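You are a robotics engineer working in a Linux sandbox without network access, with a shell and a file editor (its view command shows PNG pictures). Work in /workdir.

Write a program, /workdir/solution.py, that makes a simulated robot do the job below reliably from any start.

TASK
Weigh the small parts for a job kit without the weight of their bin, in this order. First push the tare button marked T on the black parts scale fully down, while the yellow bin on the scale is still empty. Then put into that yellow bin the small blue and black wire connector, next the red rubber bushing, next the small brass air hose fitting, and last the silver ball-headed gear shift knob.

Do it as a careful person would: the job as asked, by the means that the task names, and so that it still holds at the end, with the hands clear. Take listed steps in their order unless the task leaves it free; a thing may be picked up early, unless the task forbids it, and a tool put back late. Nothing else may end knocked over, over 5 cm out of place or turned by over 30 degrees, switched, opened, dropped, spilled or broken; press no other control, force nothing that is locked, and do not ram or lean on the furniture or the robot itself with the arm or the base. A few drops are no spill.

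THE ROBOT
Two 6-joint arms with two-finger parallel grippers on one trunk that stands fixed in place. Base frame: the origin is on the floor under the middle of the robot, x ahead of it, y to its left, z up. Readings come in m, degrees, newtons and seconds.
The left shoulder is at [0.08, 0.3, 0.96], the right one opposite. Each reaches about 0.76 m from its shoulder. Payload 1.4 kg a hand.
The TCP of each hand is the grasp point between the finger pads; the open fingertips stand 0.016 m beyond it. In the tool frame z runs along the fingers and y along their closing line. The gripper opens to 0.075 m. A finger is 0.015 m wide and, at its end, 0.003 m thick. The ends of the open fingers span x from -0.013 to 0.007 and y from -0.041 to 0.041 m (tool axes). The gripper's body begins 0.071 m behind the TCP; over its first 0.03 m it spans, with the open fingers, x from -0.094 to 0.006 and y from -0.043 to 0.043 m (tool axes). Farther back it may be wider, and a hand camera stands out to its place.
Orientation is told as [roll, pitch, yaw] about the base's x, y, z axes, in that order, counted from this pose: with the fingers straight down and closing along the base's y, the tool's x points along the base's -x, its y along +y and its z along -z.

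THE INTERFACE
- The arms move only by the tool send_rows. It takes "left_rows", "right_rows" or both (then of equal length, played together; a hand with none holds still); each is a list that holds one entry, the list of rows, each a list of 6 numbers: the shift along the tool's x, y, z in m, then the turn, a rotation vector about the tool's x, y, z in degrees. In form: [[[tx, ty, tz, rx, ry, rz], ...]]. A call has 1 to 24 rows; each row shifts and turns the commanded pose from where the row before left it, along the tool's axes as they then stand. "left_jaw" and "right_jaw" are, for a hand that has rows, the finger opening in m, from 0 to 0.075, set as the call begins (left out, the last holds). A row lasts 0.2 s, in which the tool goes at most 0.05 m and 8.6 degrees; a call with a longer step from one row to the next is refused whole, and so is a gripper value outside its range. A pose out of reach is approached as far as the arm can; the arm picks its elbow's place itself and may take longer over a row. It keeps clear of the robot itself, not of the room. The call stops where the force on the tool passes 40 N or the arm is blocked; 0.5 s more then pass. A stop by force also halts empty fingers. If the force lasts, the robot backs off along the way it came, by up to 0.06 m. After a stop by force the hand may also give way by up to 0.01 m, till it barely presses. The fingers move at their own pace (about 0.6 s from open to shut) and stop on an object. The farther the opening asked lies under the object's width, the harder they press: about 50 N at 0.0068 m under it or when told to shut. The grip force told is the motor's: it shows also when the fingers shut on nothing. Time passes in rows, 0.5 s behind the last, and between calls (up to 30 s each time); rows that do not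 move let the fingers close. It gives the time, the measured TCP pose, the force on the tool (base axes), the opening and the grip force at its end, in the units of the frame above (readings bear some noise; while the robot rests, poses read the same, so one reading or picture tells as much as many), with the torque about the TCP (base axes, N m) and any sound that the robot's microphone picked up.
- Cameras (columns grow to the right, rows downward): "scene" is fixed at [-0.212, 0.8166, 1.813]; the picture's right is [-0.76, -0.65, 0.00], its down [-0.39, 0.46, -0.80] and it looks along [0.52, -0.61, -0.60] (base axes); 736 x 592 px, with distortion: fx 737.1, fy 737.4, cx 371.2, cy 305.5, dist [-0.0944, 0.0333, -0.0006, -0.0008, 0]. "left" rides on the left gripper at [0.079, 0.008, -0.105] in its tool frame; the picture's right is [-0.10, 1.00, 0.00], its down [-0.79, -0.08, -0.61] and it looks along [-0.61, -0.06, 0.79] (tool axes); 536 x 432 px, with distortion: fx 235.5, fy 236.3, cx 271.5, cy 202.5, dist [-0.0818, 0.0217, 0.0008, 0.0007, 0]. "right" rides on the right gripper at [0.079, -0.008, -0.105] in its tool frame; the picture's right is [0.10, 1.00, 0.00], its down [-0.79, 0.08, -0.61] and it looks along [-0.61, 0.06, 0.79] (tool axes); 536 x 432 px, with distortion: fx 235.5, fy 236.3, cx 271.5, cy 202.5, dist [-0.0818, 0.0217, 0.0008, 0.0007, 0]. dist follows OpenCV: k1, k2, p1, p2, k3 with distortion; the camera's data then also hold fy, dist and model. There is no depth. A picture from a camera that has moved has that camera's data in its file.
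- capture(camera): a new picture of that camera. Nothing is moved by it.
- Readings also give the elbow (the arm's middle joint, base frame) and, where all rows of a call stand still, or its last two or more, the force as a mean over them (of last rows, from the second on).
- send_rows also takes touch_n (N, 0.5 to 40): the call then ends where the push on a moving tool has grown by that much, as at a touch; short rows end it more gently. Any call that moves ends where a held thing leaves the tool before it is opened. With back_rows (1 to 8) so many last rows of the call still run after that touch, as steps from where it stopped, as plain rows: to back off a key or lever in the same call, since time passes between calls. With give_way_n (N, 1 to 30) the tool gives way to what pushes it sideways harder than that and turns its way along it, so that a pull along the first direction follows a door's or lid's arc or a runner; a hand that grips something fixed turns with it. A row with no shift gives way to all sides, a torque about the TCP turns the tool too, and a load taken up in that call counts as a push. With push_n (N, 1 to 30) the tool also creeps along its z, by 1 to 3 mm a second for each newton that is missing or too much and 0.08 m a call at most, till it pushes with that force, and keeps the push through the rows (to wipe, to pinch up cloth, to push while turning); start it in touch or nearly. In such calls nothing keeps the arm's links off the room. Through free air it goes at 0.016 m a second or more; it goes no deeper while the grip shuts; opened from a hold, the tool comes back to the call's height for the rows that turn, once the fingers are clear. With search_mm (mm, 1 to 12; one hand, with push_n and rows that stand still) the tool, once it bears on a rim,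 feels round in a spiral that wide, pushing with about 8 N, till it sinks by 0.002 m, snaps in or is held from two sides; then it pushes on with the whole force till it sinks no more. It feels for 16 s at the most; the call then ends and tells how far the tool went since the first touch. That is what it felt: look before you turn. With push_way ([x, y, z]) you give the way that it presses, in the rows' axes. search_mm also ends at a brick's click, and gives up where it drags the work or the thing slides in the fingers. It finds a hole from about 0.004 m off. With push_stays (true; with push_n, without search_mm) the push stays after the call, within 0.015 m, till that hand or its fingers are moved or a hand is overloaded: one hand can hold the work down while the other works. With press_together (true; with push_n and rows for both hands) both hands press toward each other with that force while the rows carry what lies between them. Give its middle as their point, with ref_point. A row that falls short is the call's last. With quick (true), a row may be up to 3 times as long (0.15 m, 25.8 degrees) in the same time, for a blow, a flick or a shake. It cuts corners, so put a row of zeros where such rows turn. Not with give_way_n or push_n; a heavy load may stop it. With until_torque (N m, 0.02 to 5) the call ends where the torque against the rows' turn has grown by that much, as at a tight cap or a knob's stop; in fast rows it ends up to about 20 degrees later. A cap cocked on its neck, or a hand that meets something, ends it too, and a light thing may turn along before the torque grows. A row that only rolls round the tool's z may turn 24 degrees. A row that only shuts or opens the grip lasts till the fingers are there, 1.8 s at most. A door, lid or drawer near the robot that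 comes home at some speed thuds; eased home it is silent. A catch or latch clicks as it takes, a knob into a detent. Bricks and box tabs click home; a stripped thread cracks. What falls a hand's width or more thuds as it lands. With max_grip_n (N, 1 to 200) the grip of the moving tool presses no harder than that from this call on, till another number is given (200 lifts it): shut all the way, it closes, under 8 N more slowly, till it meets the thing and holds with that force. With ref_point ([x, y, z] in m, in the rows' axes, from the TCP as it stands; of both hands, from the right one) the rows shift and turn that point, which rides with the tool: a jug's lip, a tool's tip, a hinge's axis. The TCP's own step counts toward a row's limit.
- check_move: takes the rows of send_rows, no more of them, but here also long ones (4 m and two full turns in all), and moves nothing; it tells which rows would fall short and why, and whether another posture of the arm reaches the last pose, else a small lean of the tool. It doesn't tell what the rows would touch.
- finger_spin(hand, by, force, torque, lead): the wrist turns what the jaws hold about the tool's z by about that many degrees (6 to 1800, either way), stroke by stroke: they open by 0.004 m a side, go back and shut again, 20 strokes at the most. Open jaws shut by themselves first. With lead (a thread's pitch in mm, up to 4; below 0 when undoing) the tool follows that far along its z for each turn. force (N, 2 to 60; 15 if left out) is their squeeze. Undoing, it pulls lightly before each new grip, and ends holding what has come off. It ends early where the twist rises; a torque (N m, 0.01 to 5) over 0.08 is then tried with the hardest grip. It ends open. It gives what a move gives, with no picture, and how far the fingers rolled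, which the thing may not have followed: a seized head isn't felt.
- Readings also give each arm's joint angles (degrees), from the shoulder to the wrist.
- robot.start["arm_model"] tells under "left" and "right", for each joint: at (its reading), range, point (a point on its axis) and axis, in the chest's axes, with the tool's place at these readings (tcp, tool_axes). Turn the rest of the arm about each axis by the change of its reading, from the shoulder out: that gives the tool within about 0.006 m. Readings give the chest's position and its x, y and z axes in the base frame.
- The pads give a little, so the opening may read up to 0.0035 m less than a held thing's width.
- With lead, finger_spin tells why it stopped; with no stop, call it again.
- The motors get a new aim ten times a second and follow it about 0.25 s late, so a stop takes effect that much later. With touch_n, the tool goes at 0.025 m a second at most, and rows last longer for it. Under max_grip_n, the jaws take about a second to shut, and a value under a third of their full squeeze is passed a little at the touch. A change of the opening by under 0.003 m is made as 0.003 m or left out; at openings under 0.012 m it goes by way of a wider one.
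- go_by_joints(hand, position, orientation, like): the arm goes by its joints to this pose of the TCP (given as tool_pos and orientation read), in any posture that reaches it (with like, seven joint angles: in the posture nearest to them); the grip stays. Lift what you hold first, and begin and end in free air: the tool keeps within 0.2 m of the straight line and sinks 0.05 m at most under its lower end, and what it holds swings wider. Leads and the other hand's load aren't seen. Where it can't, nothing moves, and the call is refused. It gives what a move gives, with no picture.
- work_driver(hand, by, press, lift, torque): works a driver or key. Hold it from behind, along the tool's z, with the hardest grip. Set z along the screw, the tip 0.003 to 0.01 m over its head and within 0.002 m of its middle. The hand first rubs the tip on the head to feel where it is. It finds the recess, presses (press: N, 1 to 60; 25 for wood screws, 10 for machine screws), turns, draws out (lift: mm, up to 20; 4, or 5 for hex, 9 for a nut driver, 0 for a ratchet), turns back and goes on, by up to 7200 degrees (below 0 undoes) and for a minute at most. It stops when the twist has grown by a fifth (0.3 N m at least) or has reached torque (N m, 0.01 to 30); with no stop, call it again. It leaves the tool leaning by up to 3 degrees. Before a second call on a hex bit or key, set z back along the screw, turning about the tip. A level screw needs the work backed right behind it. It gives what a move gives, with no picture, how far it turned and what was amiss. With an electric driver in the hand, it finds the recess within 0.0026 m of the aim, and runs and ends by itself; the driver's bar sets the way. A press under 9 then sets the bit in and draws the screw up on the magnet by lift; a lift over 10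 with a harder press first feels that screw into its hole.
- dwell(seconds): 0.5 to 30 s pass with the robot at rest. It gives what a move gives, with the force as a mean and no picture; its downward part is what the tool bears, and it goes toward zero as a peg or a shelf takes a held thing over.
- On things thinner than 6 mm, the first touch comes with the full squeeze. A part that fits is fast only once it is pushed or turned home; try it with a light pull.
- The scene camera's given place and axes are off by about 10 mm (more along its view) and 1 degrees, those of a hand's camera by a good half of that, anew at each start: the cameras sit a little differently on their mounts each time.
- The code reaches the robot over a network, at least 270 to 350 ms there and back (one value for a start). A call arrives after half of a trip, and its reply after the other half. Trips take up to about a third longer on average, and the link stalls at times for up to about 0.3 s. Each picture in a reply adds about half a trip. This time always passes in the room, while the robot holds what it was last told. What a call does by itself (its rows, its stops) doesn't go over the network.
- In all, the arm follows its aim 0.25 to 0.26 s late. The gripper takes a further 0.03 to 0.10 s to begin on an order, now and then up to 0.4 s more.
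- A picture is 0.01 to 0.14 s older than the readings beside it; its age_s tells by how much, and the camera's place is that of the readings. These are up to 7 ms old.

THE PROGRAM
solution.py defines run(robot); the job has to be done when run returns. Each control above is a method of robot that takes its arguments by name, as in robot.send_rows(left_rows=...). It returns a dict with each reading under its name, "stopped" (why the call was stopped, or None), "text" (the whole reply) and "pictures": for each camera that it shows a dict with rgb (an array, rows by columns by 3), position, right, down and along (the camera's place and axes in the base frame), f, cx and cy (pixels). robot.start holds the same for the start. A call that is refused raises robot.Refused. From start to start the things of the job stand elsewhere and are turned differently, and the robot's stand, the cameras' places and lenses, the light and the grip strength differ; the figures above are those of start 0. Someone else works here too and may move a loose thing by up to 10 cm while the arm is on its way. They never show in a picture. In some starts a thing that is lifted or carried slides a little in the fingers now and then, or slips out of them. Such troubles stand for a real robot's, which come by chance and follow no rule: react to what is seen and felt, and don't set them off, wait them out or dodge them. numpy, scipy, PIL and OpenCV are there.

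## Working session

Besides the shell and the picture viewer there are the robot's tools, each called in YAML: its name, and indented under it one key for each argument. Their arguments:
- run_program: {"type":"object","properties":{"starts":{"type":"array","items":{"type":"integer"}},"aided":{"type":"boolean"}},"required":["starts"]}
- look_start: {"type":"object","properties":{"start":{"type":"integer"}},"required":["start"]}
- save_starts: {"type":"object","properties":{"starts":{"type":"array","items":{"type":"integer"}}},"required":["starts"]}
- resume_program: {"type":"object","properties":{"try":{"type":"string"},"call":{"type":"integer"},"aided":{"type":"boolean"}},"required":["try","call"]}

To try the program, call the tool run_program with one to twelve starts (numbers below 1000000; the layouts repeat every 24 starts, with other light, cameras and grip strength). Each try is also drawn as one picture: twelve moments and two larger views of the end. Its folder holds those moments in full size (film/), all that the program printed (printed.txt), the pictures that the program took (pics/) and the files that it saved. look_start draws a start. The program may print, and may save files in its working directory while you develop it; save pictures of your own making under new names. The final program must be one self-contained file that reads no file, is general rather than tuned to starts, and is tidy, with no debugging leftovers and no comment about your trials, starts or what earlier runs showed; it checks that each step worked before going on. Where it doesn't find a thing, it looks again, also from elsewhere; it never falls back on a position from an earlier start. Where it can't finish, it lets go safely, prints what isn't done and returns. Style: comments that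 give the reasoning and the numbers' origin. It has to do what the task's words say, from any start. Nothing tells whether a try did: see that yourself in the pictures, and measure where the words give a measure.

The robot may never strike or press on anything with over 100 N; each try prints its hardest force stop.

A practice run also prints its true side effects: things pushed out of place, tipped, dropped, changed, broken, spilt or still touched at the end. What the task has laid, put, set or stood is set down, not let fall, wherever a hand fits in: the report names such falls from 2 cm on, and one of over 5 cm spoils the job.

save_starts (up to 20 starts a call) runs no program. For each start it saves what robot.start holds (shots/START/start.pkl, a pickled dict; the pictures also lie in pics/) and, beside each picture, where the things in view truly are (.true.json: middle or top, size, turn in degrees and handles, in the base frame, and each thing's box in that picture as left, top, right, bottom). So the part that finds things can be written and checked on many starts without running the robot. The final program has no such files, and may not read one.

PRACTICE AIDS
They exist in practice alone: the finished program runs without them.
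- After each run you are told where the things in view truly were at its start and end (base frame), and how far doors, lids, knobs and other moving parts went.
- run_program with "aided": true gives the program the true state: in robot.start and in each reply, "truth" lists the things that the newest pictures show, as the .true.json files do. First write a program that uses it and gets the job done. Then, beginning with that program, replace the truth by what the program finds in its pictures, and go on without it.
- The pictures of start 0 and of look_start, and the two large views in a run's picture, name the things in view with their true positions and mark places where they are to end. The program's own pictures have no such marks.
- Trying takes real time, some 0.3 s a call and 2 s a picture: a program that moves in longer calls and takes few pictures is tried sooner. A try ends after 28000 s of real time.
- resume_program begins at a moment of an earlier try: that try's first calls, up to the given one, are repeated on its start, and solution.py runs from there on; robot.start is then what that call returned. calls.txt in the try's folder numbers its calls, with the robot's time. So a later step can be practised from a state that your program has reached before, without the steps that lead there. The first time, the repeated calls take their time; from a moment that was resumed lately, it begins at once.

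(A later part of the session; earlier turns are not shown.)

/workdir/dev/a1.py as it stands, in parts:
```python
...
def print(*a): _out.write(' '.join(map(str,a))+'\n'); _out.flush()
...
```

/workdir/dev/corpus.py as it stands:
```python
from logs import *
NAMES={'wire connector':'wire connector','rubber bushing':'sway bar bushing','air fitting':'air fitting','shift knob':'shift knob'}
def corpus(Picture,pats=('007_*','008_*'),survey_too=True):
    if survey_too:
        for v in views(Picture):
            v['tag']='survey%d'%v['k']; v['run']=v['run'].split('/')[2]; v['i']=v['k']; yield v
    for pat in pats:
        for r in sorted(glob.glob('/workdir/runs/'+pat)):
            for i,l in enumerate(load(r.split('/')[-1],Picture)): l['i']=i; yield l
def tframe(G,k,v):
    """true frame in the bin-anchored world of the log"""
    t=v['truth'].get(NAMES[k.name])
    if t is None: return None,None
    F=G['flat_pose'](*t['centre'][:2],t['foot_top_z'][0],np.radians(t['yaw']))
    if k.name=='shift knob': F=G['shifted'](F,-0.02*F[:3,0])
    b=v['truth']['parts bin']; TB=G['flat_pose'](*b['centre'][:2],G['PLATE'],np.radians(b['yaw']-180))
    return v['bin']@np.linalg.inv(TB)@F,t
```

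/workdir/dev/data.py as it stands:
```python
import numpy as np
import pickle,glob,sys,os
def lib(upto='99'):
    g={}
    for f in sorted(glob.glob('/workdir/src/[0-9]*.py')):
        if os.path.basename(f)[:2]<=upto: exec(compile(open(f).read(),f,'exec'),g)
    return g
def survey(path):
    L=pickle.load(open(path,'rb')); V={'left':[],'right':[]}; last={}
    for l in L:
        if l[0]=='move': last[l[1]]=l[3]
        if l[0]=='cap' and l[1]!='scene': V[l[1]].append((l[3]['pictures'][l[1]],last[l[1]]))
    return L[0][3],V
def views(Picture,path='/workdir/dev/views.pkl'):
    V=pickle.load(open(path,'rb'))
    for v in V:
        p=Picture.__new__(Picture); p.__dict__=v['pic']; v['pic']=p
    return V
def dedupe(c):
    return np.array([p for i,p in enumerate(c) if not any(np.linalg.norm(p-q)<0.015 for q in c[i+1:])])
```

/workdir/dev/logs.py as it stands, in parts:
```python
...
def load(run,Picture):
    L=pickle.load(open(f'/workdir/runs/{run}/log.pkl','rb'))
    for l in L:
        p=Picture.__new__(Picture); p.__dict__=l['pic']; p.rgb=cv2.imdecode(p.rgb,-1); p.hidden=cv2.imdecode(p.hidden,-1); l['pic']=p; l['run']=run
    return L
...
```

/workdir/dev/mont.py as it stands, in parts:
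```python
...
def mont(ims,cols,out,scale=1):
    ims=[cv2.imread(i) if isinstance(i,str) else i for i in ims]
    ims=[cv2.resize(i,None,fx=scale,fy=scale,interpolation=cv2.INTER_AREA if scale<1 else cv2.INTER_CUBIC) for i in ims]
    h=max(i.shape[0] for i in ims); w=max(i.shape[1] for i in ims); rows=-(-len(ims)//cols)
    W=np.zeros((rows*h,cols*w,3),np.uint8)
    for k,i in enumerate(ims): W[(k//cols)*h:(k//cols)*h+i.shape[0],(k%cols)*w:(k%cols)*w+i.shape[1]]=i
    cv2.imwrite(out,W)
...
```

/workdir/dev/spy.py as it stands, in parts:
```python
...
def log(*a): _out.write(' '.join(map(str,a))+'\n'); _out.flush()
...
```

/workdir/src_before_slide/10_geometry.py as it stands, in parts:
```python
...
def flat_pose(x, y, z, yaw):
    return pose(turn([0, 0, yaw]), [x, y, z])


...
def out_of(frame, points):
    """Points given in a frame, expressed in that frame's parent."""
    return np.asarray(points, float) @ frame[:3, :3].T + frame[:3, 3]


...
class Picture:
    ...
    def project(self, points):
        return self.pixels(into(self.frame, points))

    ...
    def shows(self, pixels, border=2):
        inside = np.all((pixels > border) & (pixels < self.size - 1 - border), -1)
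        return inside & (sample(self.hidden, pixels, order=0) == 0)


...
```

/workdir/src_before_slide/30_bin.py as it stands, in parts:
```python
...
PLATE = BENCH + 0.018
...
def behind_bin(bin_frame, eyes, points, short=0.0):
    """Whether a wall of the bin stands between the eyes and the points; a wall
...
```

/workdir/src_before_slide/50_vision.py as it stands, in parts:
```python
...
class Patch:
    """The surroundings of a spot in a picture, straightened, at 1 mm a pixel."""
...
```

```bash
cd /workdir; sed -n 1,60p src/60_planning.py; sed -n 1,45p src/30_bin.py; tail -15 src/50_vision.py; tail -22 src/20_arm_model.py
```

```text
# ------------------------------------------------------------------- planning

# Poses are ranked by a price: a sum of penalties, each scaled so that a price
# of 1 stands for a flaw that is still harmless.

# The camera's housing reaches 0.016 to 0.018 m from the lens, and is taken as a ball.
CAMERA_HOUSING = 0.018 * unit(np.delete(grid(*[[-1, 0, 1]] * 3), 13, 0))
# A ledge that has stopped the hand is taken to leave room up to here.
UNDER_LEDGE = BENCH + 0.08


class Terrain:
    """Height map of the bench, the scale, the bin and the given parts, with the
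    area that is known to be clear: from the robot up to the given spots, and
    short of the ledges, each given by the x and y of its near edge."""

    CELL, CORNER, SHAPE = 0.002, np.array([-0.2, -1.0]), (700, 1000)

    def __init__(self, bin_frame, parts, clear_spots, ledges):
        self.bin_frame, self.parts = bin_frame, list(parts)
        self.clear_spots, self.ledges, self.swollen = clear_spots, ledges, {}
        self.height = np.full(self.SHAPE, BENCH, np.float32)
        x, y = grid(np.arange(*SCALE_X, 0.001), np.arange(-0.1, 0.1, 0.001)).T
        inset = np.minimum(BIN_HALF_WIDTH - abs(x), BIN_HALF_LENGTH - abs(y))
        z = np.select([inset > BIN_WALL, inset > 0, abs(y) < SCALE_Y[1]],
                      [BIN_WALL, rim_height(y), 0], -1)
        self.add(out_of(bin_frame, np.c_[x, y, z]))
        for kind, frame in self.parts:
            for piece in kind.pieces:
                # Lines between all pairs of its points fill a convex piece.
                pairs = out_of(frame, piece)
                self.add(np.linspace(pairs[:, None], pairs[None], 9).reshape(-1, 3))

    def without(self, kind):
        return Terrain(self.bin_frame, [part for part in self.parts if part[0] is not kind],
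                       self.clear_spots, self.ledges)

    @cached_property
    def beyond(self):
        """Each cell's distance from the clear area. There is a hand's width beside
        a part, and more toward the robot, but things may overhang just past it."""
        edge = out_of(self.bin_frame, [SCALE_X[0] - 0.01, 0, 0])[0]
        spots = np.r_[self.clear_spots, out_of(self.bin_frame, BIN_CORNERS)][:, :2]
        depth = spots[:, :1] - edge
        corners = np.concatenate([spots + way for sign in (-1, 1) for way in (
            [0, sign * 0.05], depth * [-1, sign * 0.35] + [0, sign * 0.05])])
        unknown = np.ones(self.SHAPE, np.uint8)
        unknown[:round((edge - self.CORNER[0]) / self.CELL)] = 0
        cv2.fillConvexPoly(unknown, cv2.convexHull(
            np.rint((corners - self.CORNER)[:, ::-1] / self.CELL).astype(np.int32)), 0)
        return cv2.distanceTransform(unknown, cv2.DIST_L2, 5).reshape(-1) * self.CELL

    def trespass(self, points):
        """How far the points (last axis but one) reach out of the clear area. Down
        on the bench it is 2 cm wider, as the parts themselves take that room."""
        x, y, z = np.moveaxis(points, -1, 0)
        out = self.beyond.take(self.cells(points), mode="clip") - np.clip(BENCH + 0.06 - z, 0, 0.02)
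        for edge, middle in self.ledges:
            out = np.maximum(out, (x - edge) * (z > UNDER_LEDGE) * (abs(y - middle) < 0.1))

# ------------------------------------------------- the bin, used as a landmark

# The bin's frame lies in the middle of its underside, with +y toward the front,
# which is half as high as the other walls; the side walls slope down to it.
BIN_HALF_WIDTH, BIN_HALF_LENGTH, BIN_HEIGHT = 0.0525, 0.09, 0.075
BIN_WALL, BIN_FRONT_HEIGHT, BIN_SLOPE_START = 0.003, 0.0375, 0.054
BIN_CORNERS = np.array([
    [x, y, z] for x in (-BIN_HALF_WIDTH, BIN_HALF_WIDTH) for y, z in [
        (-BIN_HALF_LENGTH, 0), (BIN_HALF_LENGTH, 0), (BIN_HALF_LENGTH, BIN_FRONT_HEIGHT),
        (BIN_SLOPE_START, BIN_HEIGHT), (-BIN_HALF_LENGTH, BIN_HEIGHT)]])
# Heights of the bench and of the scale's plate. Each hand measures its own
# height against the bin, so an error of a centimetre or two here cancels.
BENCH = 0.93
PLATE = BENCH + 0.018
# The scale's plate in the bin's frame, and the floor of the bin.
SCALE_X, SCALE_Y = (-0.128, 0.092), (-0.085, 0.085)
BIN_FLOOR = PLATE + BIN_WALL


def rim_height(y):
    return np.interp(y, [BIN_SLOPE_START, BIN_HALF_LENGTH], [BIN_HEIGHT, BIN_FRONT_HEIGHT])


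def behind_bin(bin_frame, eyes, points, short=0.0):
    """Whether a wall of the bin stands between the eyes and the points; a wall
    within short of a point does not count."""
    eyes, points = into(bin_frame, eyes), into(bin_frame, points)
    points = points + short * unit(eyes - points)
    blocked = False
    half = [BIN_HALF_WIDTH, BIN_HALF_LENGTH]
    for axis, sign in product((0, 1), (-1, 1)):
        share = (sign * half[axis] - eyes[..., axis]) / ((points - eyes)[..., axis] + 1e-9)
        meet = eyes + share[..., None] * (points - eyes)
        blocked = blocked | ((share > 0) & (share < 1) & (abs(meet[..., 1 - axis]) < half[1 - axis])
                             & (meet[..., 2] < rim_height(meet[..., 1])))
    return blocked


def yellowness(rgb):
    """High on the bin; low on the mat, and on wood and paper, which hold blue."""
    red, green, blue = np.moveaxis(rgb.astype(np.float32), -1, 0)
    return np.minimum(red, 1.2 * green) - blue


    if window_seen < 0.55 or letter_seen < 0.6 or len(ink) == 0 or not shown[window].all():
        return None
    # On fewer pixels than this the digits run together.
    legible = ConvexHull(pixels[window].reshape(-1, 2)).volume > 550
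    return Panel(points[near][row, column], text, np.ptp(ink) * 0.0005, legible)


def text_change(first, second):
    """How much two pictures of the display differ, over the worst digit."""
    first, second = (cv2.GaussianBlur(panel.text, (0, 0), 1.0) for panel in (first, second))
    second = second[4:-4, 14:-14]
    column, row = cv2.minMaxLoc(cv2.matchTemplate(first, second, cv2.TM_CCOEFF_NORMED))[3]
    first = first[row:row + second.shape[0], column:column + second.shape[1]]
    first, second = ((text - text.mean()) / text.std() for text in (first, second))
    return ndimage.uniform_filter1d(((first - second) ** 2).mean(0), 19).max()
        score = score + np.clip(step, -40, 40).mean(1)
    twist = np.r_[shifts[score.argmax()], 0, 0, 0]
    spread = np.array([0.006] * 3 + [0.007] * 3)
    for reach in (6, 3, 2):
        found = []
        for (picture, opening), dark in zip(shots, darkness):
            points, pixels, normals = finger_outline(picture, nudged(told, twist), opening)
            offset, fall = find_edges(dark, pixels, normals, reach)
            sure = fall > 15
            found.append((picture, points[sure], normals[sure],
                          (pixels + offset[:, None] * normals)[sure]))

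        def misses(trial, found=found):
            mount = nudged(told, trial)
            return np.concatenate(
                [((picture.pixels(into(mount, points)) - seen) * normals).sum(1)
                 for picture, points, normals, seen in found] + [0.4 * trial / spread])

        fit = least_squares(misses, twist, loss="cauchy", f_scale=reach / 4, x_scale=spread)
        twist = fit.x
    share = (np.abs(fit.fun[:-6]) < 1).sum() / (len(points) * len(shots))
    return nudged(told, twist), share
```

```bash
cd /workdir; sed -n '/LOCATE shift/,$p' runs/028_start680773/out.txt | grep -v "look\|match\|panel" | cut -c1-220 | head -120; cat dev/spy.py
```

```text
LOCATE shift knob clock 255.9
  seek shift knob [1, 177, -1] yaw 65 tilt 0 pic 27 truth [1, 178, -1] yaw 64 tilt 0
  located [2, 177, -1] yaw 64 tilt 0 truth [1, 178, -1] yaw 64 tilt 0
  plan price 4.6 w32 open56 left h11 t38 r-5 room38 cpu 5
   aim 0.85 [0, 3, 1]
   aim 0.80 [0, 0, 0]
   lower 0 err [-1, -1, 2] [0, 0, 0] lag [2, 2, -4]
  gripped 0.0329 26.5 seat [-3, -1, 4]
  set down left h-51 t42 r-56 room13 [-4, 51, 35] yaw 37 tilt 33 fall 17
   !! 290 stopped in row 5 (left hand): the held thing left the tool; the commanded pose is now the measured one []
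  CARRY FAILED the part has slipped out at [-1, 143, 84] yaw 56 tilt 12
   change 0.02
  seek shift knob [178, 231, -2] yaw -86 tilt 80 pic 38 truth [25, 126, -7] yaw 54 tilt 148
LOCATE shift knob clock 352.7
  seek shift knob [147, 253, -1] yaw -179 tilt 0 pic 46 truth [25, 126, -7] yaw 54 tilt 148
  located [151, 254, -1] yaw 175 tilt 0 truth [25, 126, -7] yaw 54 tilt 148
  plan None cpu 0
  slideplan None
  plan None cpu 0
  slideplan None
LOCATE shift knob clock 405.1
  seek shift knob [18, 128, -1] yaw 80 tilt 0 pic 50 truth [25, 126, -7] yaw 54 tilt 148
  seek shift knob [22, 126, -1] yaw 61 tilt 0 pic 51 truth [25, 126, -7] yaw 54 tilt 148
  located [17, 127, -1] yaw 74 tilt 0 truth [25, 126, -7] yaw 54 tilt 148
  plan price 7.6 w32 open56 left h-70 t51 r14 room19 cpu 4
   aim 0.34 [-6, 0, -2]
  GRIP FAILED the part is no longer where it was seen
LOCATE shift knob clock 458.1
  seek shift knob [23, 127, -1] yaw 55 tilt 0 pic 53 truth [25, 126, -7] yaw 54 tilt 148
  located [23, 127, -1] yaw 55 tilt 0 truth [25, 126, -7] yaw 54 tilt 148
  plan price 8.4 w32 open56 left h-69 t53 r6 room20 cpu 4
   aim 0.34 [-6, -1, -1]
  GRIP FAILED the part is no longer where it was seen
LOCATE shift knob clock 476.7
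  seek shift knob [23, 127, -1] yaw 55 tilt 0 pic 55 truth [25, 126, -7] yaw 54 tilt 148
  located [23, 127, -1] yaw 55 tilt 0 truth [25, 126, -7] yaw 54 tilt 148
  plan price 10.4 w32 open56 left h-69 t51 r6 room15 cpu 4
  plan price 4.4 w32 open56 left h-49 t39 r5 room47 cpu 5
  slideplan price 6.4 left h-4 t21 r-101 room10
   aim 0.38 [-3, 4, 0]
  GRIP FAILED the part is no longer where it was seen
LOCATE shift knob clock 508.8
  seek shift knob [23, 127, -1] yaw 55 tilt 0 pic 57 truth [25, 126, -7] yaw 54 tilt 148
  located [23, 127, -1] yaw 55 tilt 0 truth [25, 126, -7] yaw 54 tilt 148
  plan price 10.4 w32 open56 left h-69 t53 r5 room19 cpu 4
  plan price 4.3 w32 open56 left h-35 t21 r19 room21 cpu 6
  slideplan price 6.3 left h-61 t39 r37 room18
   aim 0.65 [0, -2, 2]
   aim 0.51 [-1, 0, 0]
   lower 0 err [-1, 0, -3] [0, 0, 0] lag [0, 1, -7]
  gripped 0.0328 28.3 seat [1, -1, 12]
   lower 0 err [0, 0, -1] [0, 1, 0] lag [-3, 3, 4]
   lower 0 err [1, 0, -1] [0, 0, 0] lag [-2, 2, 3]
  SLID to [-45, 145, -1] yaw 55 tilt 0
LOCATE shift knob clock 554.7
  seek shift knob [-47, 145, -1] yaw 61 tilt 0 pic 60 truth [-44, 143, -7] yaw 53 tilt 148
  seek shift knob [-50, 142, -1] yaw 60 tilt 0 pic 61 truth [-44, 143, -7] yaw 53 tilt 148
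  located [-50, 142, -1] yaw 59 tilt 0 truth [-44, 143, -7] yaw 53 tilt 148
  plan price 4.1 w32 open56 left h-46 t21 r21 room20 cpu 5
   aim 0.55 [3, 1, 1]
   aim 0.63 [0, 0, 0]
   lower 0 err [0, 1, 0] [0, 0, 0] lag [2, 2, -4]
  GRIP FAILED the jaws shut on nothing
LOCATE shift knob clock 595.3
  seek shift knob [-59, 164, -1] yaw 47 tilt 0 pic 64 truth [-54, 160, -3] yaw 44 tilt 76
  seek shift knob [-59, 162, -1] yaw 48 tilt 0 pic 65 truth [-54, 160, -3] yaw 44 tilt 76
  located [-59, 162, -1] yaw 48 tilt 0 truth [-54, 160, -3] yaw 44 tilt 76
  plan price 4.1 w32 open56 left h6 t51 r3 room66 cpu 5
   aim 0.59 [0, -1, 0]
   aim 0.37 [0, -2, 2]
  GRIP FAILED the part is no longer where it was seen
END 638.4 bin [0.599, 0.038, 0.985] 180.0

# ---- dev logging
import pickle,time,traceback
NAMES=dict(zip([k.name for k in JOB_ORDER],['wire connector','sway bar bushing','air fitting','shift knob']))
LOG=[]; TRUTH={}; _out=open('out.txt','w'); NOW={}
def log(*a): _out.write(' '.join(map(str,a))+'\n'); _out.flush()
def mm(v): return (np.asarray(v)*1000).round().astype(int).tolist()
class Spy:
    def __init__(s,r): s.r=r; s.start=r.start; s.Refused=r.Refused; TRUTH.update({t['name']:t for t in r.start.get('truth',[])})
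    def send_rows(s,**k):
        o=s.r.send_rows(**k); NOW['t']=o['clock']
        if o['stopped'] or 'sound' in o['text'].lower(): log('   !! %.0f'%o['clock'],o['stopped'],[l for l in o['text'].split('\n') if 'sound' in l.lower()])
        return o
    def capture(s,**k):
        o=s.r.capture(**k); TRUTH.update({t['name']:t for t in o.get('truth',[])}); return o
def tpos(k,B):
    t=TRUTH.get(NAMES[k.name]); b=TRUTH.get('parts bin')
    if not t: return ''
    TB=flat_pose(*b['centre'][:2],PLATE,np.radians(b['yaw']-180))
    return 'truth %s yaw %d tilt %d'%(mm(into(TB,t['centre'])),t['yaw'],t['tilt'])
def desc(h,T):
    z=T[:3,2]; hd=np.degrees(np.arctan2(z[1],z[0])); tl=np.degrees(np.arccos(-z[2])); rl=np.degrees(turn_vector(hand_axes(hd,tl,0).T@T[:3,:3])[2])
    R=h.filter.to_read(T); return '%s h%d t%d r%d room%d'%(h.side,hd,tl,rl,h.chain.room(R[:3,:3],R[:3,3]))
def pdesc(k,F,B): return '%s yaw %d tilt %d'%(mm(into(B,out_of(F,k.middle))),np.degrees(np.arctan2(F[1,0],F[0,0])),np.degrees(np.arccos(np.clip(F[2,2],-1,1))))
def keep(h,p,B):
    import sys
    f=sys._getframe(3); tag=f.f_code.co_name+' '+NOW.get('kind','')
    d=dict(p.__dict__); d['rgb']=cv2.imencode('.png',p.rgb)[1]; d['hidden']=cv2.imencode('.png',p.hidden)[1]; p.index=len(LOG)
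    LOG.append(dict(tag=tag,side=h.side,pic=d,truth=dict(TRUTH),bin=B,mount=h.mount,opening=h.opening,cargo=h.cargo,state=h.filter.state.copy(),read=h.read)); log('   look',len(LOG)-1,h.side,tag,'nobin' if p.lacks_bin else '')
def wrap(owner,name):
    def deco(f):
        old=getattr(owner,name) if owner else globals()[name]
        def new(*a,**k): return f(old,*a,**k)
        setattr(owner,name,new) if owner else globals().__setitem__(name,new)
    return deco
@wrap(Hand,'look')
def _(old,h):
    p=old(h); keep(h,p,h.filter.bin_frame); return p
@wrap(Hand,'lower')
def _(old,h,G,z):
    try: old(h,G,z)
    finally:
        e=twist_between(h.read,h.raised(h.filter.to_read(G),z)); l=twist_between(h.read,h.command)
        if z==0 or l[2]<-0.014: log('   lower',round(z,3),'err',mm(e[:3]),np.degrees(e[3:]).round().astype(int).tolist(),'lag',mm(l[:3]))
@wrap(Hand,'follow')
def _(old,h,path,*a,**k):
    if h.filter is not None:
        B=h.filter.bin_frame; sh=hand_points(max(h.opening,k.get('jaw') or 0),h.lens); P=np.concatenate([into(B,out_of(h.filter.true(T),sh)) for T in path])+[0,0,PLATE]
        def box(lo,hi): return np.linalg.norm(np.clip(np.maximum(lo-P,P-hi),0,None),axis=1).min()
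        d=dict(rest=min(box([.09,.1,1.028],[.16,.18,1.038]),box([.09,.37,1.028],[.16,.45,1.038])),bottle=np.hypot(np.clip(np.hypot(P[:,0]+.021,P[:,1]-.473)-.037,0,None),np.clip(P[:,2]-1.155,0,None)).min(),compr=box([-.04,-.41,.9],[.18,-.30,1.037]))
        for n,v in d.items():
            if v<.015: log('   NEAR',n,mm(v))
    old(h,path,*a,**k)
@wrap(None,'fit_mount')
def _(old,*a):
    r=old(*a); log('mount %.2f'%r[1]); return r
@wrap(None,'locate_bin')
def _(old,shots):
    r=old(shots); NOW['shots']=shots; log('bin',r is not None and (mm(r[:2,3]),round(np.degrees(turn_vector(r[:3,:3])[2]),1)),TRUTH.get('parts bin',{}).get('centre')); return r
@wrap(Job,'credit')
def _(old,j,k,s):
    if 'shots' in NOW:
        for h,p,r in NOW.pop('shots'): keep(h,p,j.bin_frame)
    c=old(j,k,s)
    if c>-0.17: log('     %s match %.2f credit %.2f'%(k.name[-7:],s.match,c),pdesc(k,s.frame,j.bin_frame))
    return c
@wrap(Job,'seek')
def _(old,j,k,*a,**kw):
    r=old(j,k,*a,**kw); log('  seek',k.name,r and pdesc(k,j.places[k],j.bin_frame),r and 'pic %d'%j.pictures[k].index,tpos(k,j.bin_frame)); return r
@wrap(Job,'locate')
def _(old,j,k):
    NOW['kind']=k.name.split()[1]; log('LOCATE',k.name,'clock',NOW.get('t')); old(j,k); log('  located',pdesc(k,j.places[k],j.bin_frame),tpos(k,j.bin_frame))
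@wrap(None,'plan_transfer')
def _(old,h,k,*a):
    t=time.process_time(); g=old(h,k,*a); log('  plan',g and 'price %.1f w%d open%d %s'%(g.price,g.grip.width*1000,g.opening*1000,desc(h,g.tool)),'cpu %.0f'%(time.process_time()-t))
    NOW.setdefault('plans',[]).append(dict(side=h.side,kind=k.name,frame=a[0],parts=[(o.name,f) for o,f in a[1].parts],clear=a[1].clear_spots,state=h.filter.state.copy(),mount=h.mount,bin=h.filter.bin_frame)); return g
@wrap(None,'plan_slide')
def _(old,h,k,*a):
    g=old(h,k,*a); log('  slideplan',g and 'price %.1f %s'%(g.price,desc(h,g.tool))); return g
@wrap(Job,'slide')
def _(old,j,h,k,g):
    old(j,h,k,g); log('  SLID to',pdesc(k,j.places[k],j.bin_frame))
@wrap(None,'aim_at')
def _(old,k,p,F,B):
    r=old(k,p,F,B); log('   aim %.2f'%r.match,mm(r.frame[:3,3]-F[:3,3])); return r
@wrap(None,'read_scale')
def _(old,p,B):
    r=old(p,B); log('   panel',r and (mm(into(B,r.button)),mm(r.text_width),bool(r.legible))); return r
@wrap(Job,'press')
def _(old,j,h,d):
    old(j,h,d); log('  pressed',h.side,mm(out_of(h.true,FINGERTIP)-j.panel.button),h.reply[h.side+'_ft_force'])
@wrap(Job,'grip')
def _(old,j,h,k,g):
    try: r=old(j,h,k,g)
    except Interrupted as e: log('  GRIP FAILED',e); raise
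    log('  gripped',h.opening,h.reply[h.side+'_finger_force'],'seat',mm(out_of(r,k.pivot))); NOW['held']=k,r; return r
@wrap(Job,'set_down')
def _(old,j,h,T,w):
    k,held=NOW['held']; log('  set down',desc(h,T),pdesc(k,T@held,j.bin_frame),'fall',mm(out_of(T@held,k.middle)[2]-BIN_FLOOR-k.low_middle))
    try: old(j,h,T,w)
    except Interrupted as e: log('  CARRY FAILED',e,'at',pdesc(k,h.true@held,j.bin_frame)); raise
@wrap(None,'text_change')
def _(old,a,b):
    r=old(a,b); log('   change %.2f'%r); return r
_run=run
def run(robot):
    try: _run(Spy(robot))
    except Exception: log(traceback.format_exc()); raise
    finally:
        log('END',NOW.get('t'),'bin',TRUTH.get('parts bin',{}).get('centre'),TRUTH.get('parts bin',{}).get('yaw')); pickle.dump(LOG,open('log.pkl','wb')); pickle.dump(NOW.get('plans'),open('plans.pkl','wb'))
```

```bash
cd /workdir/dev; cat logs.py | head -50; python logs.py 028_start680773 "[38,50,51,52,53,54,56,58,59,61,62,63,64,66,67]" 4 0.9; sed -n '/CARRY FAILED/,$p' ../runs/028_start680773/out.txt | cut -c1-160 | head -60
```

```text
from data import *
import cv2,numpy as np
def load(run,Picture):
    L=pickle.load(open(f'/workdir/runs/{run}/log.pkl','rb'))
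    for l in L:
        p=Picture.__new__(Picture); p.__dict__=l['pic']; p.rgb=cv2.imdecode(p.rgb,-1); p.hidden=cv2.imdecode(p.hidden,-1); l['pic']=p; l['run']=run
    return L
if __name__=='__main__':
    from mont import mont
    L=load(sys.argv[1],lib('10')['Picture']); ims=[]
    for k in eval(sys.argv[2]):
        im=np.ascontiguousarray(L[k]['pic'].rgb[::-1,::-1,::-1][130:]); cv2.putText(im,'%d %s'%(k,L[k]['tag']),(5,20),0,0.6,(0,255,0),2); ims.append(im)
    mont(ims,int(sys.argv[3]) if len(sys.argv)>3 else 3,'/workdir/pics/a.png',float(sys.argv[4]) if len(sys.argv)>4 else 1)
  CARRY FAILED the part has slipped out at [-1, 143, 84] yaw 56 tilt 12
   look 30 left look_from knob 
   panel ([-105, -53, 3], 40, True)
   change 0.02
     ft knob match 0.60 credit -0.08 [-8, 105, -2] yaw 179 tilt 80
   look 31 left look_from knob 
     ft knob match 0.64 credit -0.04 [185, 242, -1] yaw 106 tilt 0
     ft knob match 0.63 credit -0.05 [-8, 105, -1] yaw -166 tilt 0
     ft knob match 0.52 credit -0.16 [-57, 91, -1] yaw -89 tilt 0
   look 32 left look_from knob 
   look 33 left look_from knob 
     ft knob match 0.58 credit -0.10 [149, -299, -1] yaw -159 tilt 0
   look 34 left look_from knob 
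     ft knob match 0.67 credit -0.01 [18, 128, -1] yaw 79 tilt 0
     ft knob match 0.59 credit -0.09 [146, 200, -1] yaw 149 tilt 0
   look 35 left look_from knob 
     ft knob match 0.61 credit -0.07 [16, 128, -1] yaw 76 tilt 0
   look 36 right look_from knob 
   look 37 right look_from knob 
   look 38 right look_from knob 
     ft knob match 0.73 credit 0.05 [178, 231, -2] yaw -86 tilt 80
  seek shift knob [178, 231, -2] yaw -86 tilt 80 pic 38 truth [25, 126, -7] yaw 54 tilt 148
LOCATE shift knob clock 352.7
   look 39 left look_from knob 
     ft knob match 0.59 credit -0.09 [-7, 223, -1] yaw 150 tilt 0
     ft knob match 0.57 credit -0.11 [5, 165, -2] yaw -109 tilt 80
     ft knob match 0.55 credit -0.13 [-6, 143, -1] yaw -138 tilt 0
   look 40 left look_from knob 
   look 41 left look_from knob 
     ft knob match 0.59 credit -0.09 [126, 82, -1] yaw 91 tilt 0
     ft knob match 0.55 credit -0.13 [154, -307, -1] yaw -172 tilt 0
   look 42 left look_from knob 
     ft knob match 0.68 credit -0.00 [18, 128, -1] yaw 78 tilt 0
   look 43 left look_from knob 
     ft knob match 0.63 credit -0.05 [19, 128, -1] yaw 77 tilt 0
     ft knob match 0.54 credit -0.14 [156, 213, -1] yaw 116 tilt 0
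   look 44 right look_from knob 
   look 45 right look_from knob 
   look 46 right look_from knob 
     ft knob match 0.70 credit 0.19 [147, 253, -1] yaw -179 tilt 0
     ft knob match 0.58 credit -0.10 [180, 202, -1] yaw 73 tilt 0
  seek shift knob [147, 253, -1] yaw -179 tilt 0 pic 46 truth [25, 126, -7] yaw 54 tilt 148
  located [151, 254, -1] yaw 175 tilt 0 truth [25, 126, -7] yaw 54 tilt 148
  plan None cpu 0
  slideplan None
  plan None cpu 0
  slideplan None
LOCATE shift knob clock 405.1
   look 47 left look_from knob 
     ft knob match 0.59 credit -0.09 [7, 205, -1] yaw 109 tilt 0
     ft knob match 0.58 credit -0.10 [-4, 169, -1] yaw -57 tilt 0
     ft knob match 0.58 credit -0.10 [54, 169, -1] yaw -135 tilt 0
   look 48 left look_from knob 
   look 49 left look_from knob 
     ft knob match 0.61 credit -0.07 [125, 82, -1] yaw 89 tilt 0
     ft knob match 0.55 credit -0.13 [154, -308, -1] yaw -173 tilt 0
   look 50 left look_from knob 
     ft knob match 0.70 credit 0.02 [18, 128, -1] yaw 80 tilt 0
  seek shift knob [18, 128, -1] yaw 80 tilt 0 pic 50 truth [25, 126, -7] yaw 54 tilt 148
   look 51 left look_from knob 
```

View /workdir/pics/a.png

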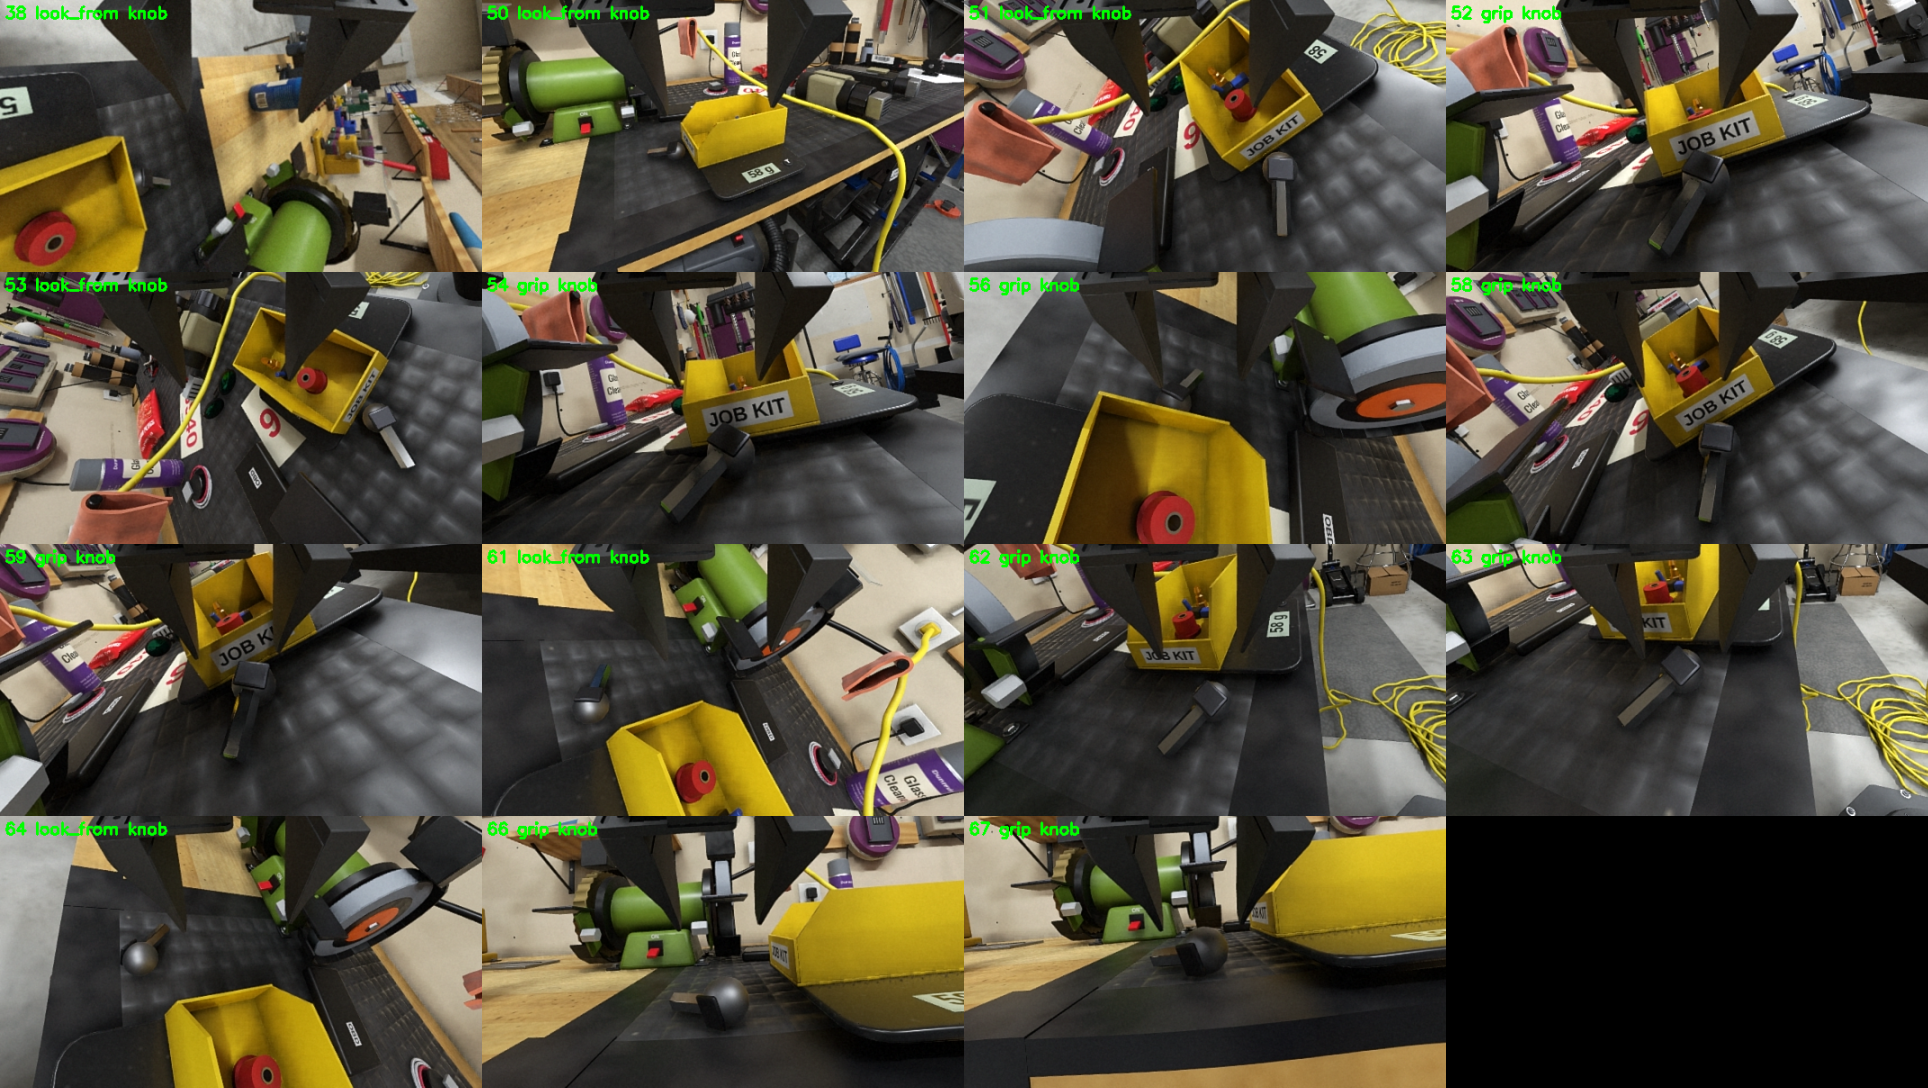

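```bash
cd /workdir; cd dev; cat data.py f2.py; cat > k1.py <<'E'
from data import *
import glob,pickle,numpy as np
for f in sorted(glob.glob('/workdir/runs/*/log.pkl')):
    try: L=pickle.load(open(f,'rb'))
    except Exception as e: continue
    seen={}
    for i,l in enumerate(L):
        t=l['truth'].get('shift knob')
        if t and t['tilt']>15: seen.setdefault((tuple(np.round(t['centre'],3)),round(t['tilt']),round(t['yaw'])),[]).append(i)
    for k,v in seen.items(): print(f.split('/')[3],k[0][2],k[1:],v)
print(t)
E
python k1.py | cut -c1-200
```

```text
import numpy as np
import pickle,glob,sys,os
def lib(upto='99'):
    g={}
    for f in sorted(glob.glob('/workdir/src/[0-9]*.py')):
        if os.path.basename(f)[:2]<=upto: exec(compile(open(f).read(),f,'exec'),g)
    return g
def survey(path):
    L=pickle.load(open(path,'rb')); V={'left':[],'right':[]}; last={}
    for l in L:
        if l[0]=='move': last[l[1]]=l[3]
        if l[0]=='cap' and l[1]!='scene': V[l[1]].append((l[3]['pictures'][l[1]],last[l[1]]))
    return L[0][3],V
def views(Picture,path='/workdir/dev/views.pkl'):
    V=pickle.load(open(path,'rb'))
    for v in V:
        p=Picture.__new__(Picture); p.__dict__=v['pic']; v['pic']=p
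    return V
def dedupe(c):
    return np.array([p for i,p in enumerate(c) if not any(np.linalg.norm(p-q)<0.015 for q in c[i+1:])])
# evaluate a detector on all logged pictures: f2.py KINDINDEX 'python statements for variant' ...
from corpus import *; G=lib('50'); globals().update(G)
from collections import defaultdict
k=JOB_ORDER[int(sys.argv[1])]; word=k.name.split()[1]
cache=f'/tmp/corp_{word}.pkl'
if not os.path.exists(cache):
    C=[]
    for v in corpus(Picture,('011_*','012_*','014_*','015_*','016_*','022_*','023_*'),False):
        tag=v['tag'].split()+['']
        if not((tag[0]=='seek' and tag[1]=='' and v['side']==('left' if k in(FITTING,KNOB) else 'right')) or (tag[0]=='look_from' and tag[1]==word)): continue
        F,t=tframe(G,k,v)
        if F is None: continue
        b=v['truth']['parts bin']; c=out_of(v['bin']@np.linalg.inv(flat_pose(*b['centre'][:2],PLATE,np.radians(b['yaw']-180))),t['centre'])
        p=v['pic']; pts=out_of(F,k.body); vis=(p.shows(p.project(pts))&~behind_bin(v['bin'],p.frame[:3,3],pts)).mean()>0.9 and np.linalg.norm(c-p.frame[:3,3])<0.42
        d=dict(p.__dict__); d['rgb']=cv2.imencode('.png',p.rgb)[1]; d['hidden']=cv2.imencode('.png',p.hidden)[1]
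        d['wb']=white_balance(cv2.imread(f"../runs/{v['run']}/pics/000_{v['side']}.png")[...,::-1]) if v['run']<'024' else np.eye(3)
        C.append((v['run'][4:].replace('start','')+'/%d'%v['i'],tag[0],d,v['bin'],c,vis))
    pickle.dump(C,open(cache,'wb'))
C=pickle.load(open(cache,'rb'))
for variant in sys.argv[2:]:
    exec(variant,G); S=defaultdict(list)
    for name,tag,d,B,c,vis in C:
        p=Picture.__new__(Picture); p.__dict__=dict(d); p.rgb=cv2.imdecode(d['rgb'],-1); p.hidden=cv2.imdecode(d['hidden'],-1)
        if G.get('WB'): p.rgb=cv2.transform(p.rgb,d['wb'])
        r=G['find_part'](k,p,B); good=[]
        for s in r:
            m=out_of(s.frame,k.middle); e=np.linalg.norm((m-c)[:2])
            if e<0.045: good.append((s.match,e*1000,name))
            else: S['false bin' if in_bin(B,m) else 'false'].append((s.match,0,name+str((into(B,m)[:2]*1000).round().astype(int))))
        if vis: S['bin' if in_bin(B,c) else tag].append(max(good,default=(0,np.nan,name)))
    print('==',variant)
    for key,a in sorted(S.items()):
        m=np.array([x[0] for x in a]); a.sort(reverse=key.startswith('false'))
        print('%-9s'%key,len(a),np.percentile(m,[5,25,50,75,95]).round(2),'' if key.startswith('false') else 'mm %s'%np.nanpercentile([x[1] for x in a],[50,90,100]).round(1),' '.join('%s:%.2f'%(x[2],x[0]) for x in a[:4]))Traceback (most recent call last):
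  File "/workdir/dev/k1.py", line 8, in <module>
    t=l['truth'].get('shift knob')
      ~^^^^^^^^^
TypeError: tuple indices must be integers or slices, not str
```

```bash
cd /workdir/dev; cat corpus.py; cat > k1.py <<'E'
from data import *
import glob,pickle,numpy as np
for f in sorted(glob.glob('/workdir/runs/*/log.pkl')):
    if f.split('/')[3]<'008': continue
    try: L=pickle.load(open(f,'rb'))
    except Exception as e: continue
    seen={}
    for i,l in enumerate(L):
        if not isinstance(l,dict): continue
        t=l['truth'].get('shift knob')
        if t and t['tilt']>15 and not len(l.get('cargo',[])): seen.setdefault((round(t['centre'][2],3),round(t['tilt']),round(t['yaw'])),[]).append(i)
    if seen: print(f.split('/')[3],{k:(v[0],len(v)) for k,v in seen.items()})
print(t)
E
python k1.py | cut -c1-250
```

```text
from logs import *
NAMES={'wire connector':'wire connector','rubber bushing':'sway bar bushing','air fitting':'air fitting','shift knob':'shift knob'}
def corpus(Picture,pats=('007_*','008_*'),survey_too=True):
    if survey_too:
        for v in views(Picture):
            v['tag']='survey%d'%v['k']; v['run']=v['run'].split('/')[2]; v['i']=v['k']; yield v
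    for pat in pats:
        for r in sorted(glob.glob('/workdir/runs/'+pat)):
            for i,l in enumerate(load(r.split('/')[-1],Picture)): l['i']=i; yield l
def tframe(G,k,v):
    """true frame in the bin-anchored world of the log"""
    t=v['truth'].get(NAMES[k.name])
    if t is None: return None,None
    F=G['flat_pose'](*t['centre'][:2],t['foot_top_z'][0],np.radians(t['yaw']))
    if k.name=='shift knob': F=G['shifted'](F,-0.02*F[:3,0])
    b=v['truth']['parts bin']; TB=G['flat_pose'](*b['centre'][:2],G['PLATE'],np.radians(b['yaw']-180))
    return v['bin']@np.linalg.inv(TB)@F,t
008_start1 {(1.059, 46, 106): (31, 1), (0.965, 76, 106): (32, 2)}
008_start10 {(1.069, 43, 175): (26, 1), (0.965, 76, -174): (27, 2)}
008_start12 {(1.058, 31, 128): (26, 1), (0.965, 76, 125): (27, 2)}
008_start13 {(1.024, 30, 112): (26, 1), (0.976, 17, 106): (27, 2)}
008_start15 {(1.057, 31, -118): (26, 1)}
008_start2 {(1.049, 46, 54): (34, 1)}
008_start5 {(1.039, 64, 102): (26, 1)}
008_start7 {(0.943, 97, 50): (26, 2)}
010_start4 {(0.977, 27, 163): (26, 1)}
011_start30 {(0.976, 20, 109): (27, 1)}
011_start33 {(0.965, 76, 111): (27, 1)}
011_start35 {(0.965, 94, -157): (30, 1)}
011_start38 {(0.983, 32, 122): (27, 1)}
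012_start27 {(0.965, 76, -48): (27, 1)}
014_start51 {(0.966, 76, 0): (27, 1)}
015_start48 {(0.965, 80, 161): (31, 1)}
015_start54 {(0.971, 54, 102): (27, 1)}
015_start58 {(0.965, 76, 175): (27, 1)}
015_start59 {(0.976, 62, 27): (29, 1)}
016_start62 {(0.965, 76, 145): (29, 1)}
016_start76 {(0.965, 76, 148): (27, 1)}
016_start80 {(0.965, 76, 164): (27, 1)}
016_start88 {(0.966, 76, -162): (38, 7)}
022_start82 {(0.983, 32, 144): (27, 1)}
022_start88 {(0.971, 43, -148): (27, 1)}
023_start249110 {(0.966, 76, 104): (27, 1)}
023_start394116 {(0.945, 76, 33): (26, 8)}
023_start734771 {(0.983, 30, 122): (27, 1)}
024_start300019 {(0.985, 39, 145): (29, 1)}
024_start300032 {(0.982, 28, 120): (27, 1)}
024_start566308 {(0.985, 39, 113): (30, 1)}
024_start62 {(0.966, 76, 110): (27, 1)}
025_start426153 {(0.966, 76, 109): (27, 1)}
025_start503333 {(0.945, 76, 104): (26, 59)}
025_start505143 {(0.965, 76, 172): (27, 1)}
025_start768846 {(0.966, 76, 171): (27, 1)}
025_start912256 {(0.945, 76, -74): (28, 11), (0.941, 155, -112): (39, 23)}
027_start360651 {(0.966, 76, 60): (46, 2)}
027_start394116 {(0.966, 76, -155): (27, 1)}
027_start740178 {(0.966, 76, 158): (27, 1)}
027_start89 {(0.976, 17, 126): (31, 1)}
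028_start229803 {(0.966, 76, -25): (35, 1)}
028_start232402 {(0.965, 76, 108): (37, 1)}
028_start250986 {(0.983, 34, 127): (32, 1)}
028_start355744 {(0.966, 76, -130): (38, 1)}
028_start359537 {(0.965, 76, 104): (27, 1)}
028_start680773 {(0.941, 148, 54): (30, 30), (0.941, 148, 53): (60, 4), (0.945, 76, 44): (64, 4)}
028_start882243 {(0.965, 76, -50): (35, 1)}
028_start963412 {(0.976, 17, -174): (32, 1)}
{'name': 'shift knob', 'centre': [0.598, -0.069, 0.976], 'size': [0.072, 0.034, 0.034], 'yaw': -174.0, 'tilt': 17, 'foot_top_z': [0.95, 1.003]}
```

```bash
cd /workdir/dev; cat > k2.py <<'E'
# crops around the true knob for fallen knobs
from corpus import *; from mont import mont; G=lib('50'); globals().update(G)
def ball(v):
    t=v['truth']['shift knob']; b=v['truth']['parts bin']; y=np.radians(t['yaw']); p=0 if t['tilt']<15 else np.radians(9 if t['tilt']<100 else 16)
    c=np.array(t['centre'])-0.02*np.array([np.cos(y)*np.cos(p),np.sin(y)*np.cos(p),-np.sin(p)])+[0,0,0.001*np.cos(np.radians(t['tilt']))]
    return out_of(v['bin']@np.linalg.inv(flat_pose(*b['centre'][:2],PLATE,np.radians(b['yaw']-180))),c),t
if __name__=='__main__':
    ims=[]
    for v in corpus(Picture,tuple(sys.argv[1:]),False):
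        c,t=ball(v); p=v['pic']
        if t['tilt']<15 or len(v['cargo']) or not p.shows(p.project(c[None]))[0] or behind_bin(v['bin'],p.frame[:3,3],c): continue
        P=Patch(p,c,v['bin'],60); im=cv2.resize(P.rgb[...,::-1],None,fx=1.6,fy=1.6); im=(255*(im/255.)**0.7).astype(np.uint8)
        cv2.circle(im,(96,96),26,(0,255,0),1); cv2.putText(im,'%s/%d t%d d%d'%(v['run'][-3:],v['i'],t['tilt'],P.distance*100),(2,12),0,0.45,(0,255,255),1); ims.append(im)
    print(len(ims)); mont(ims[:60],10,'/workdir/pics/a.png',1)
E
python k2.py 028_start680773 025_start912256
```

```text
59
```

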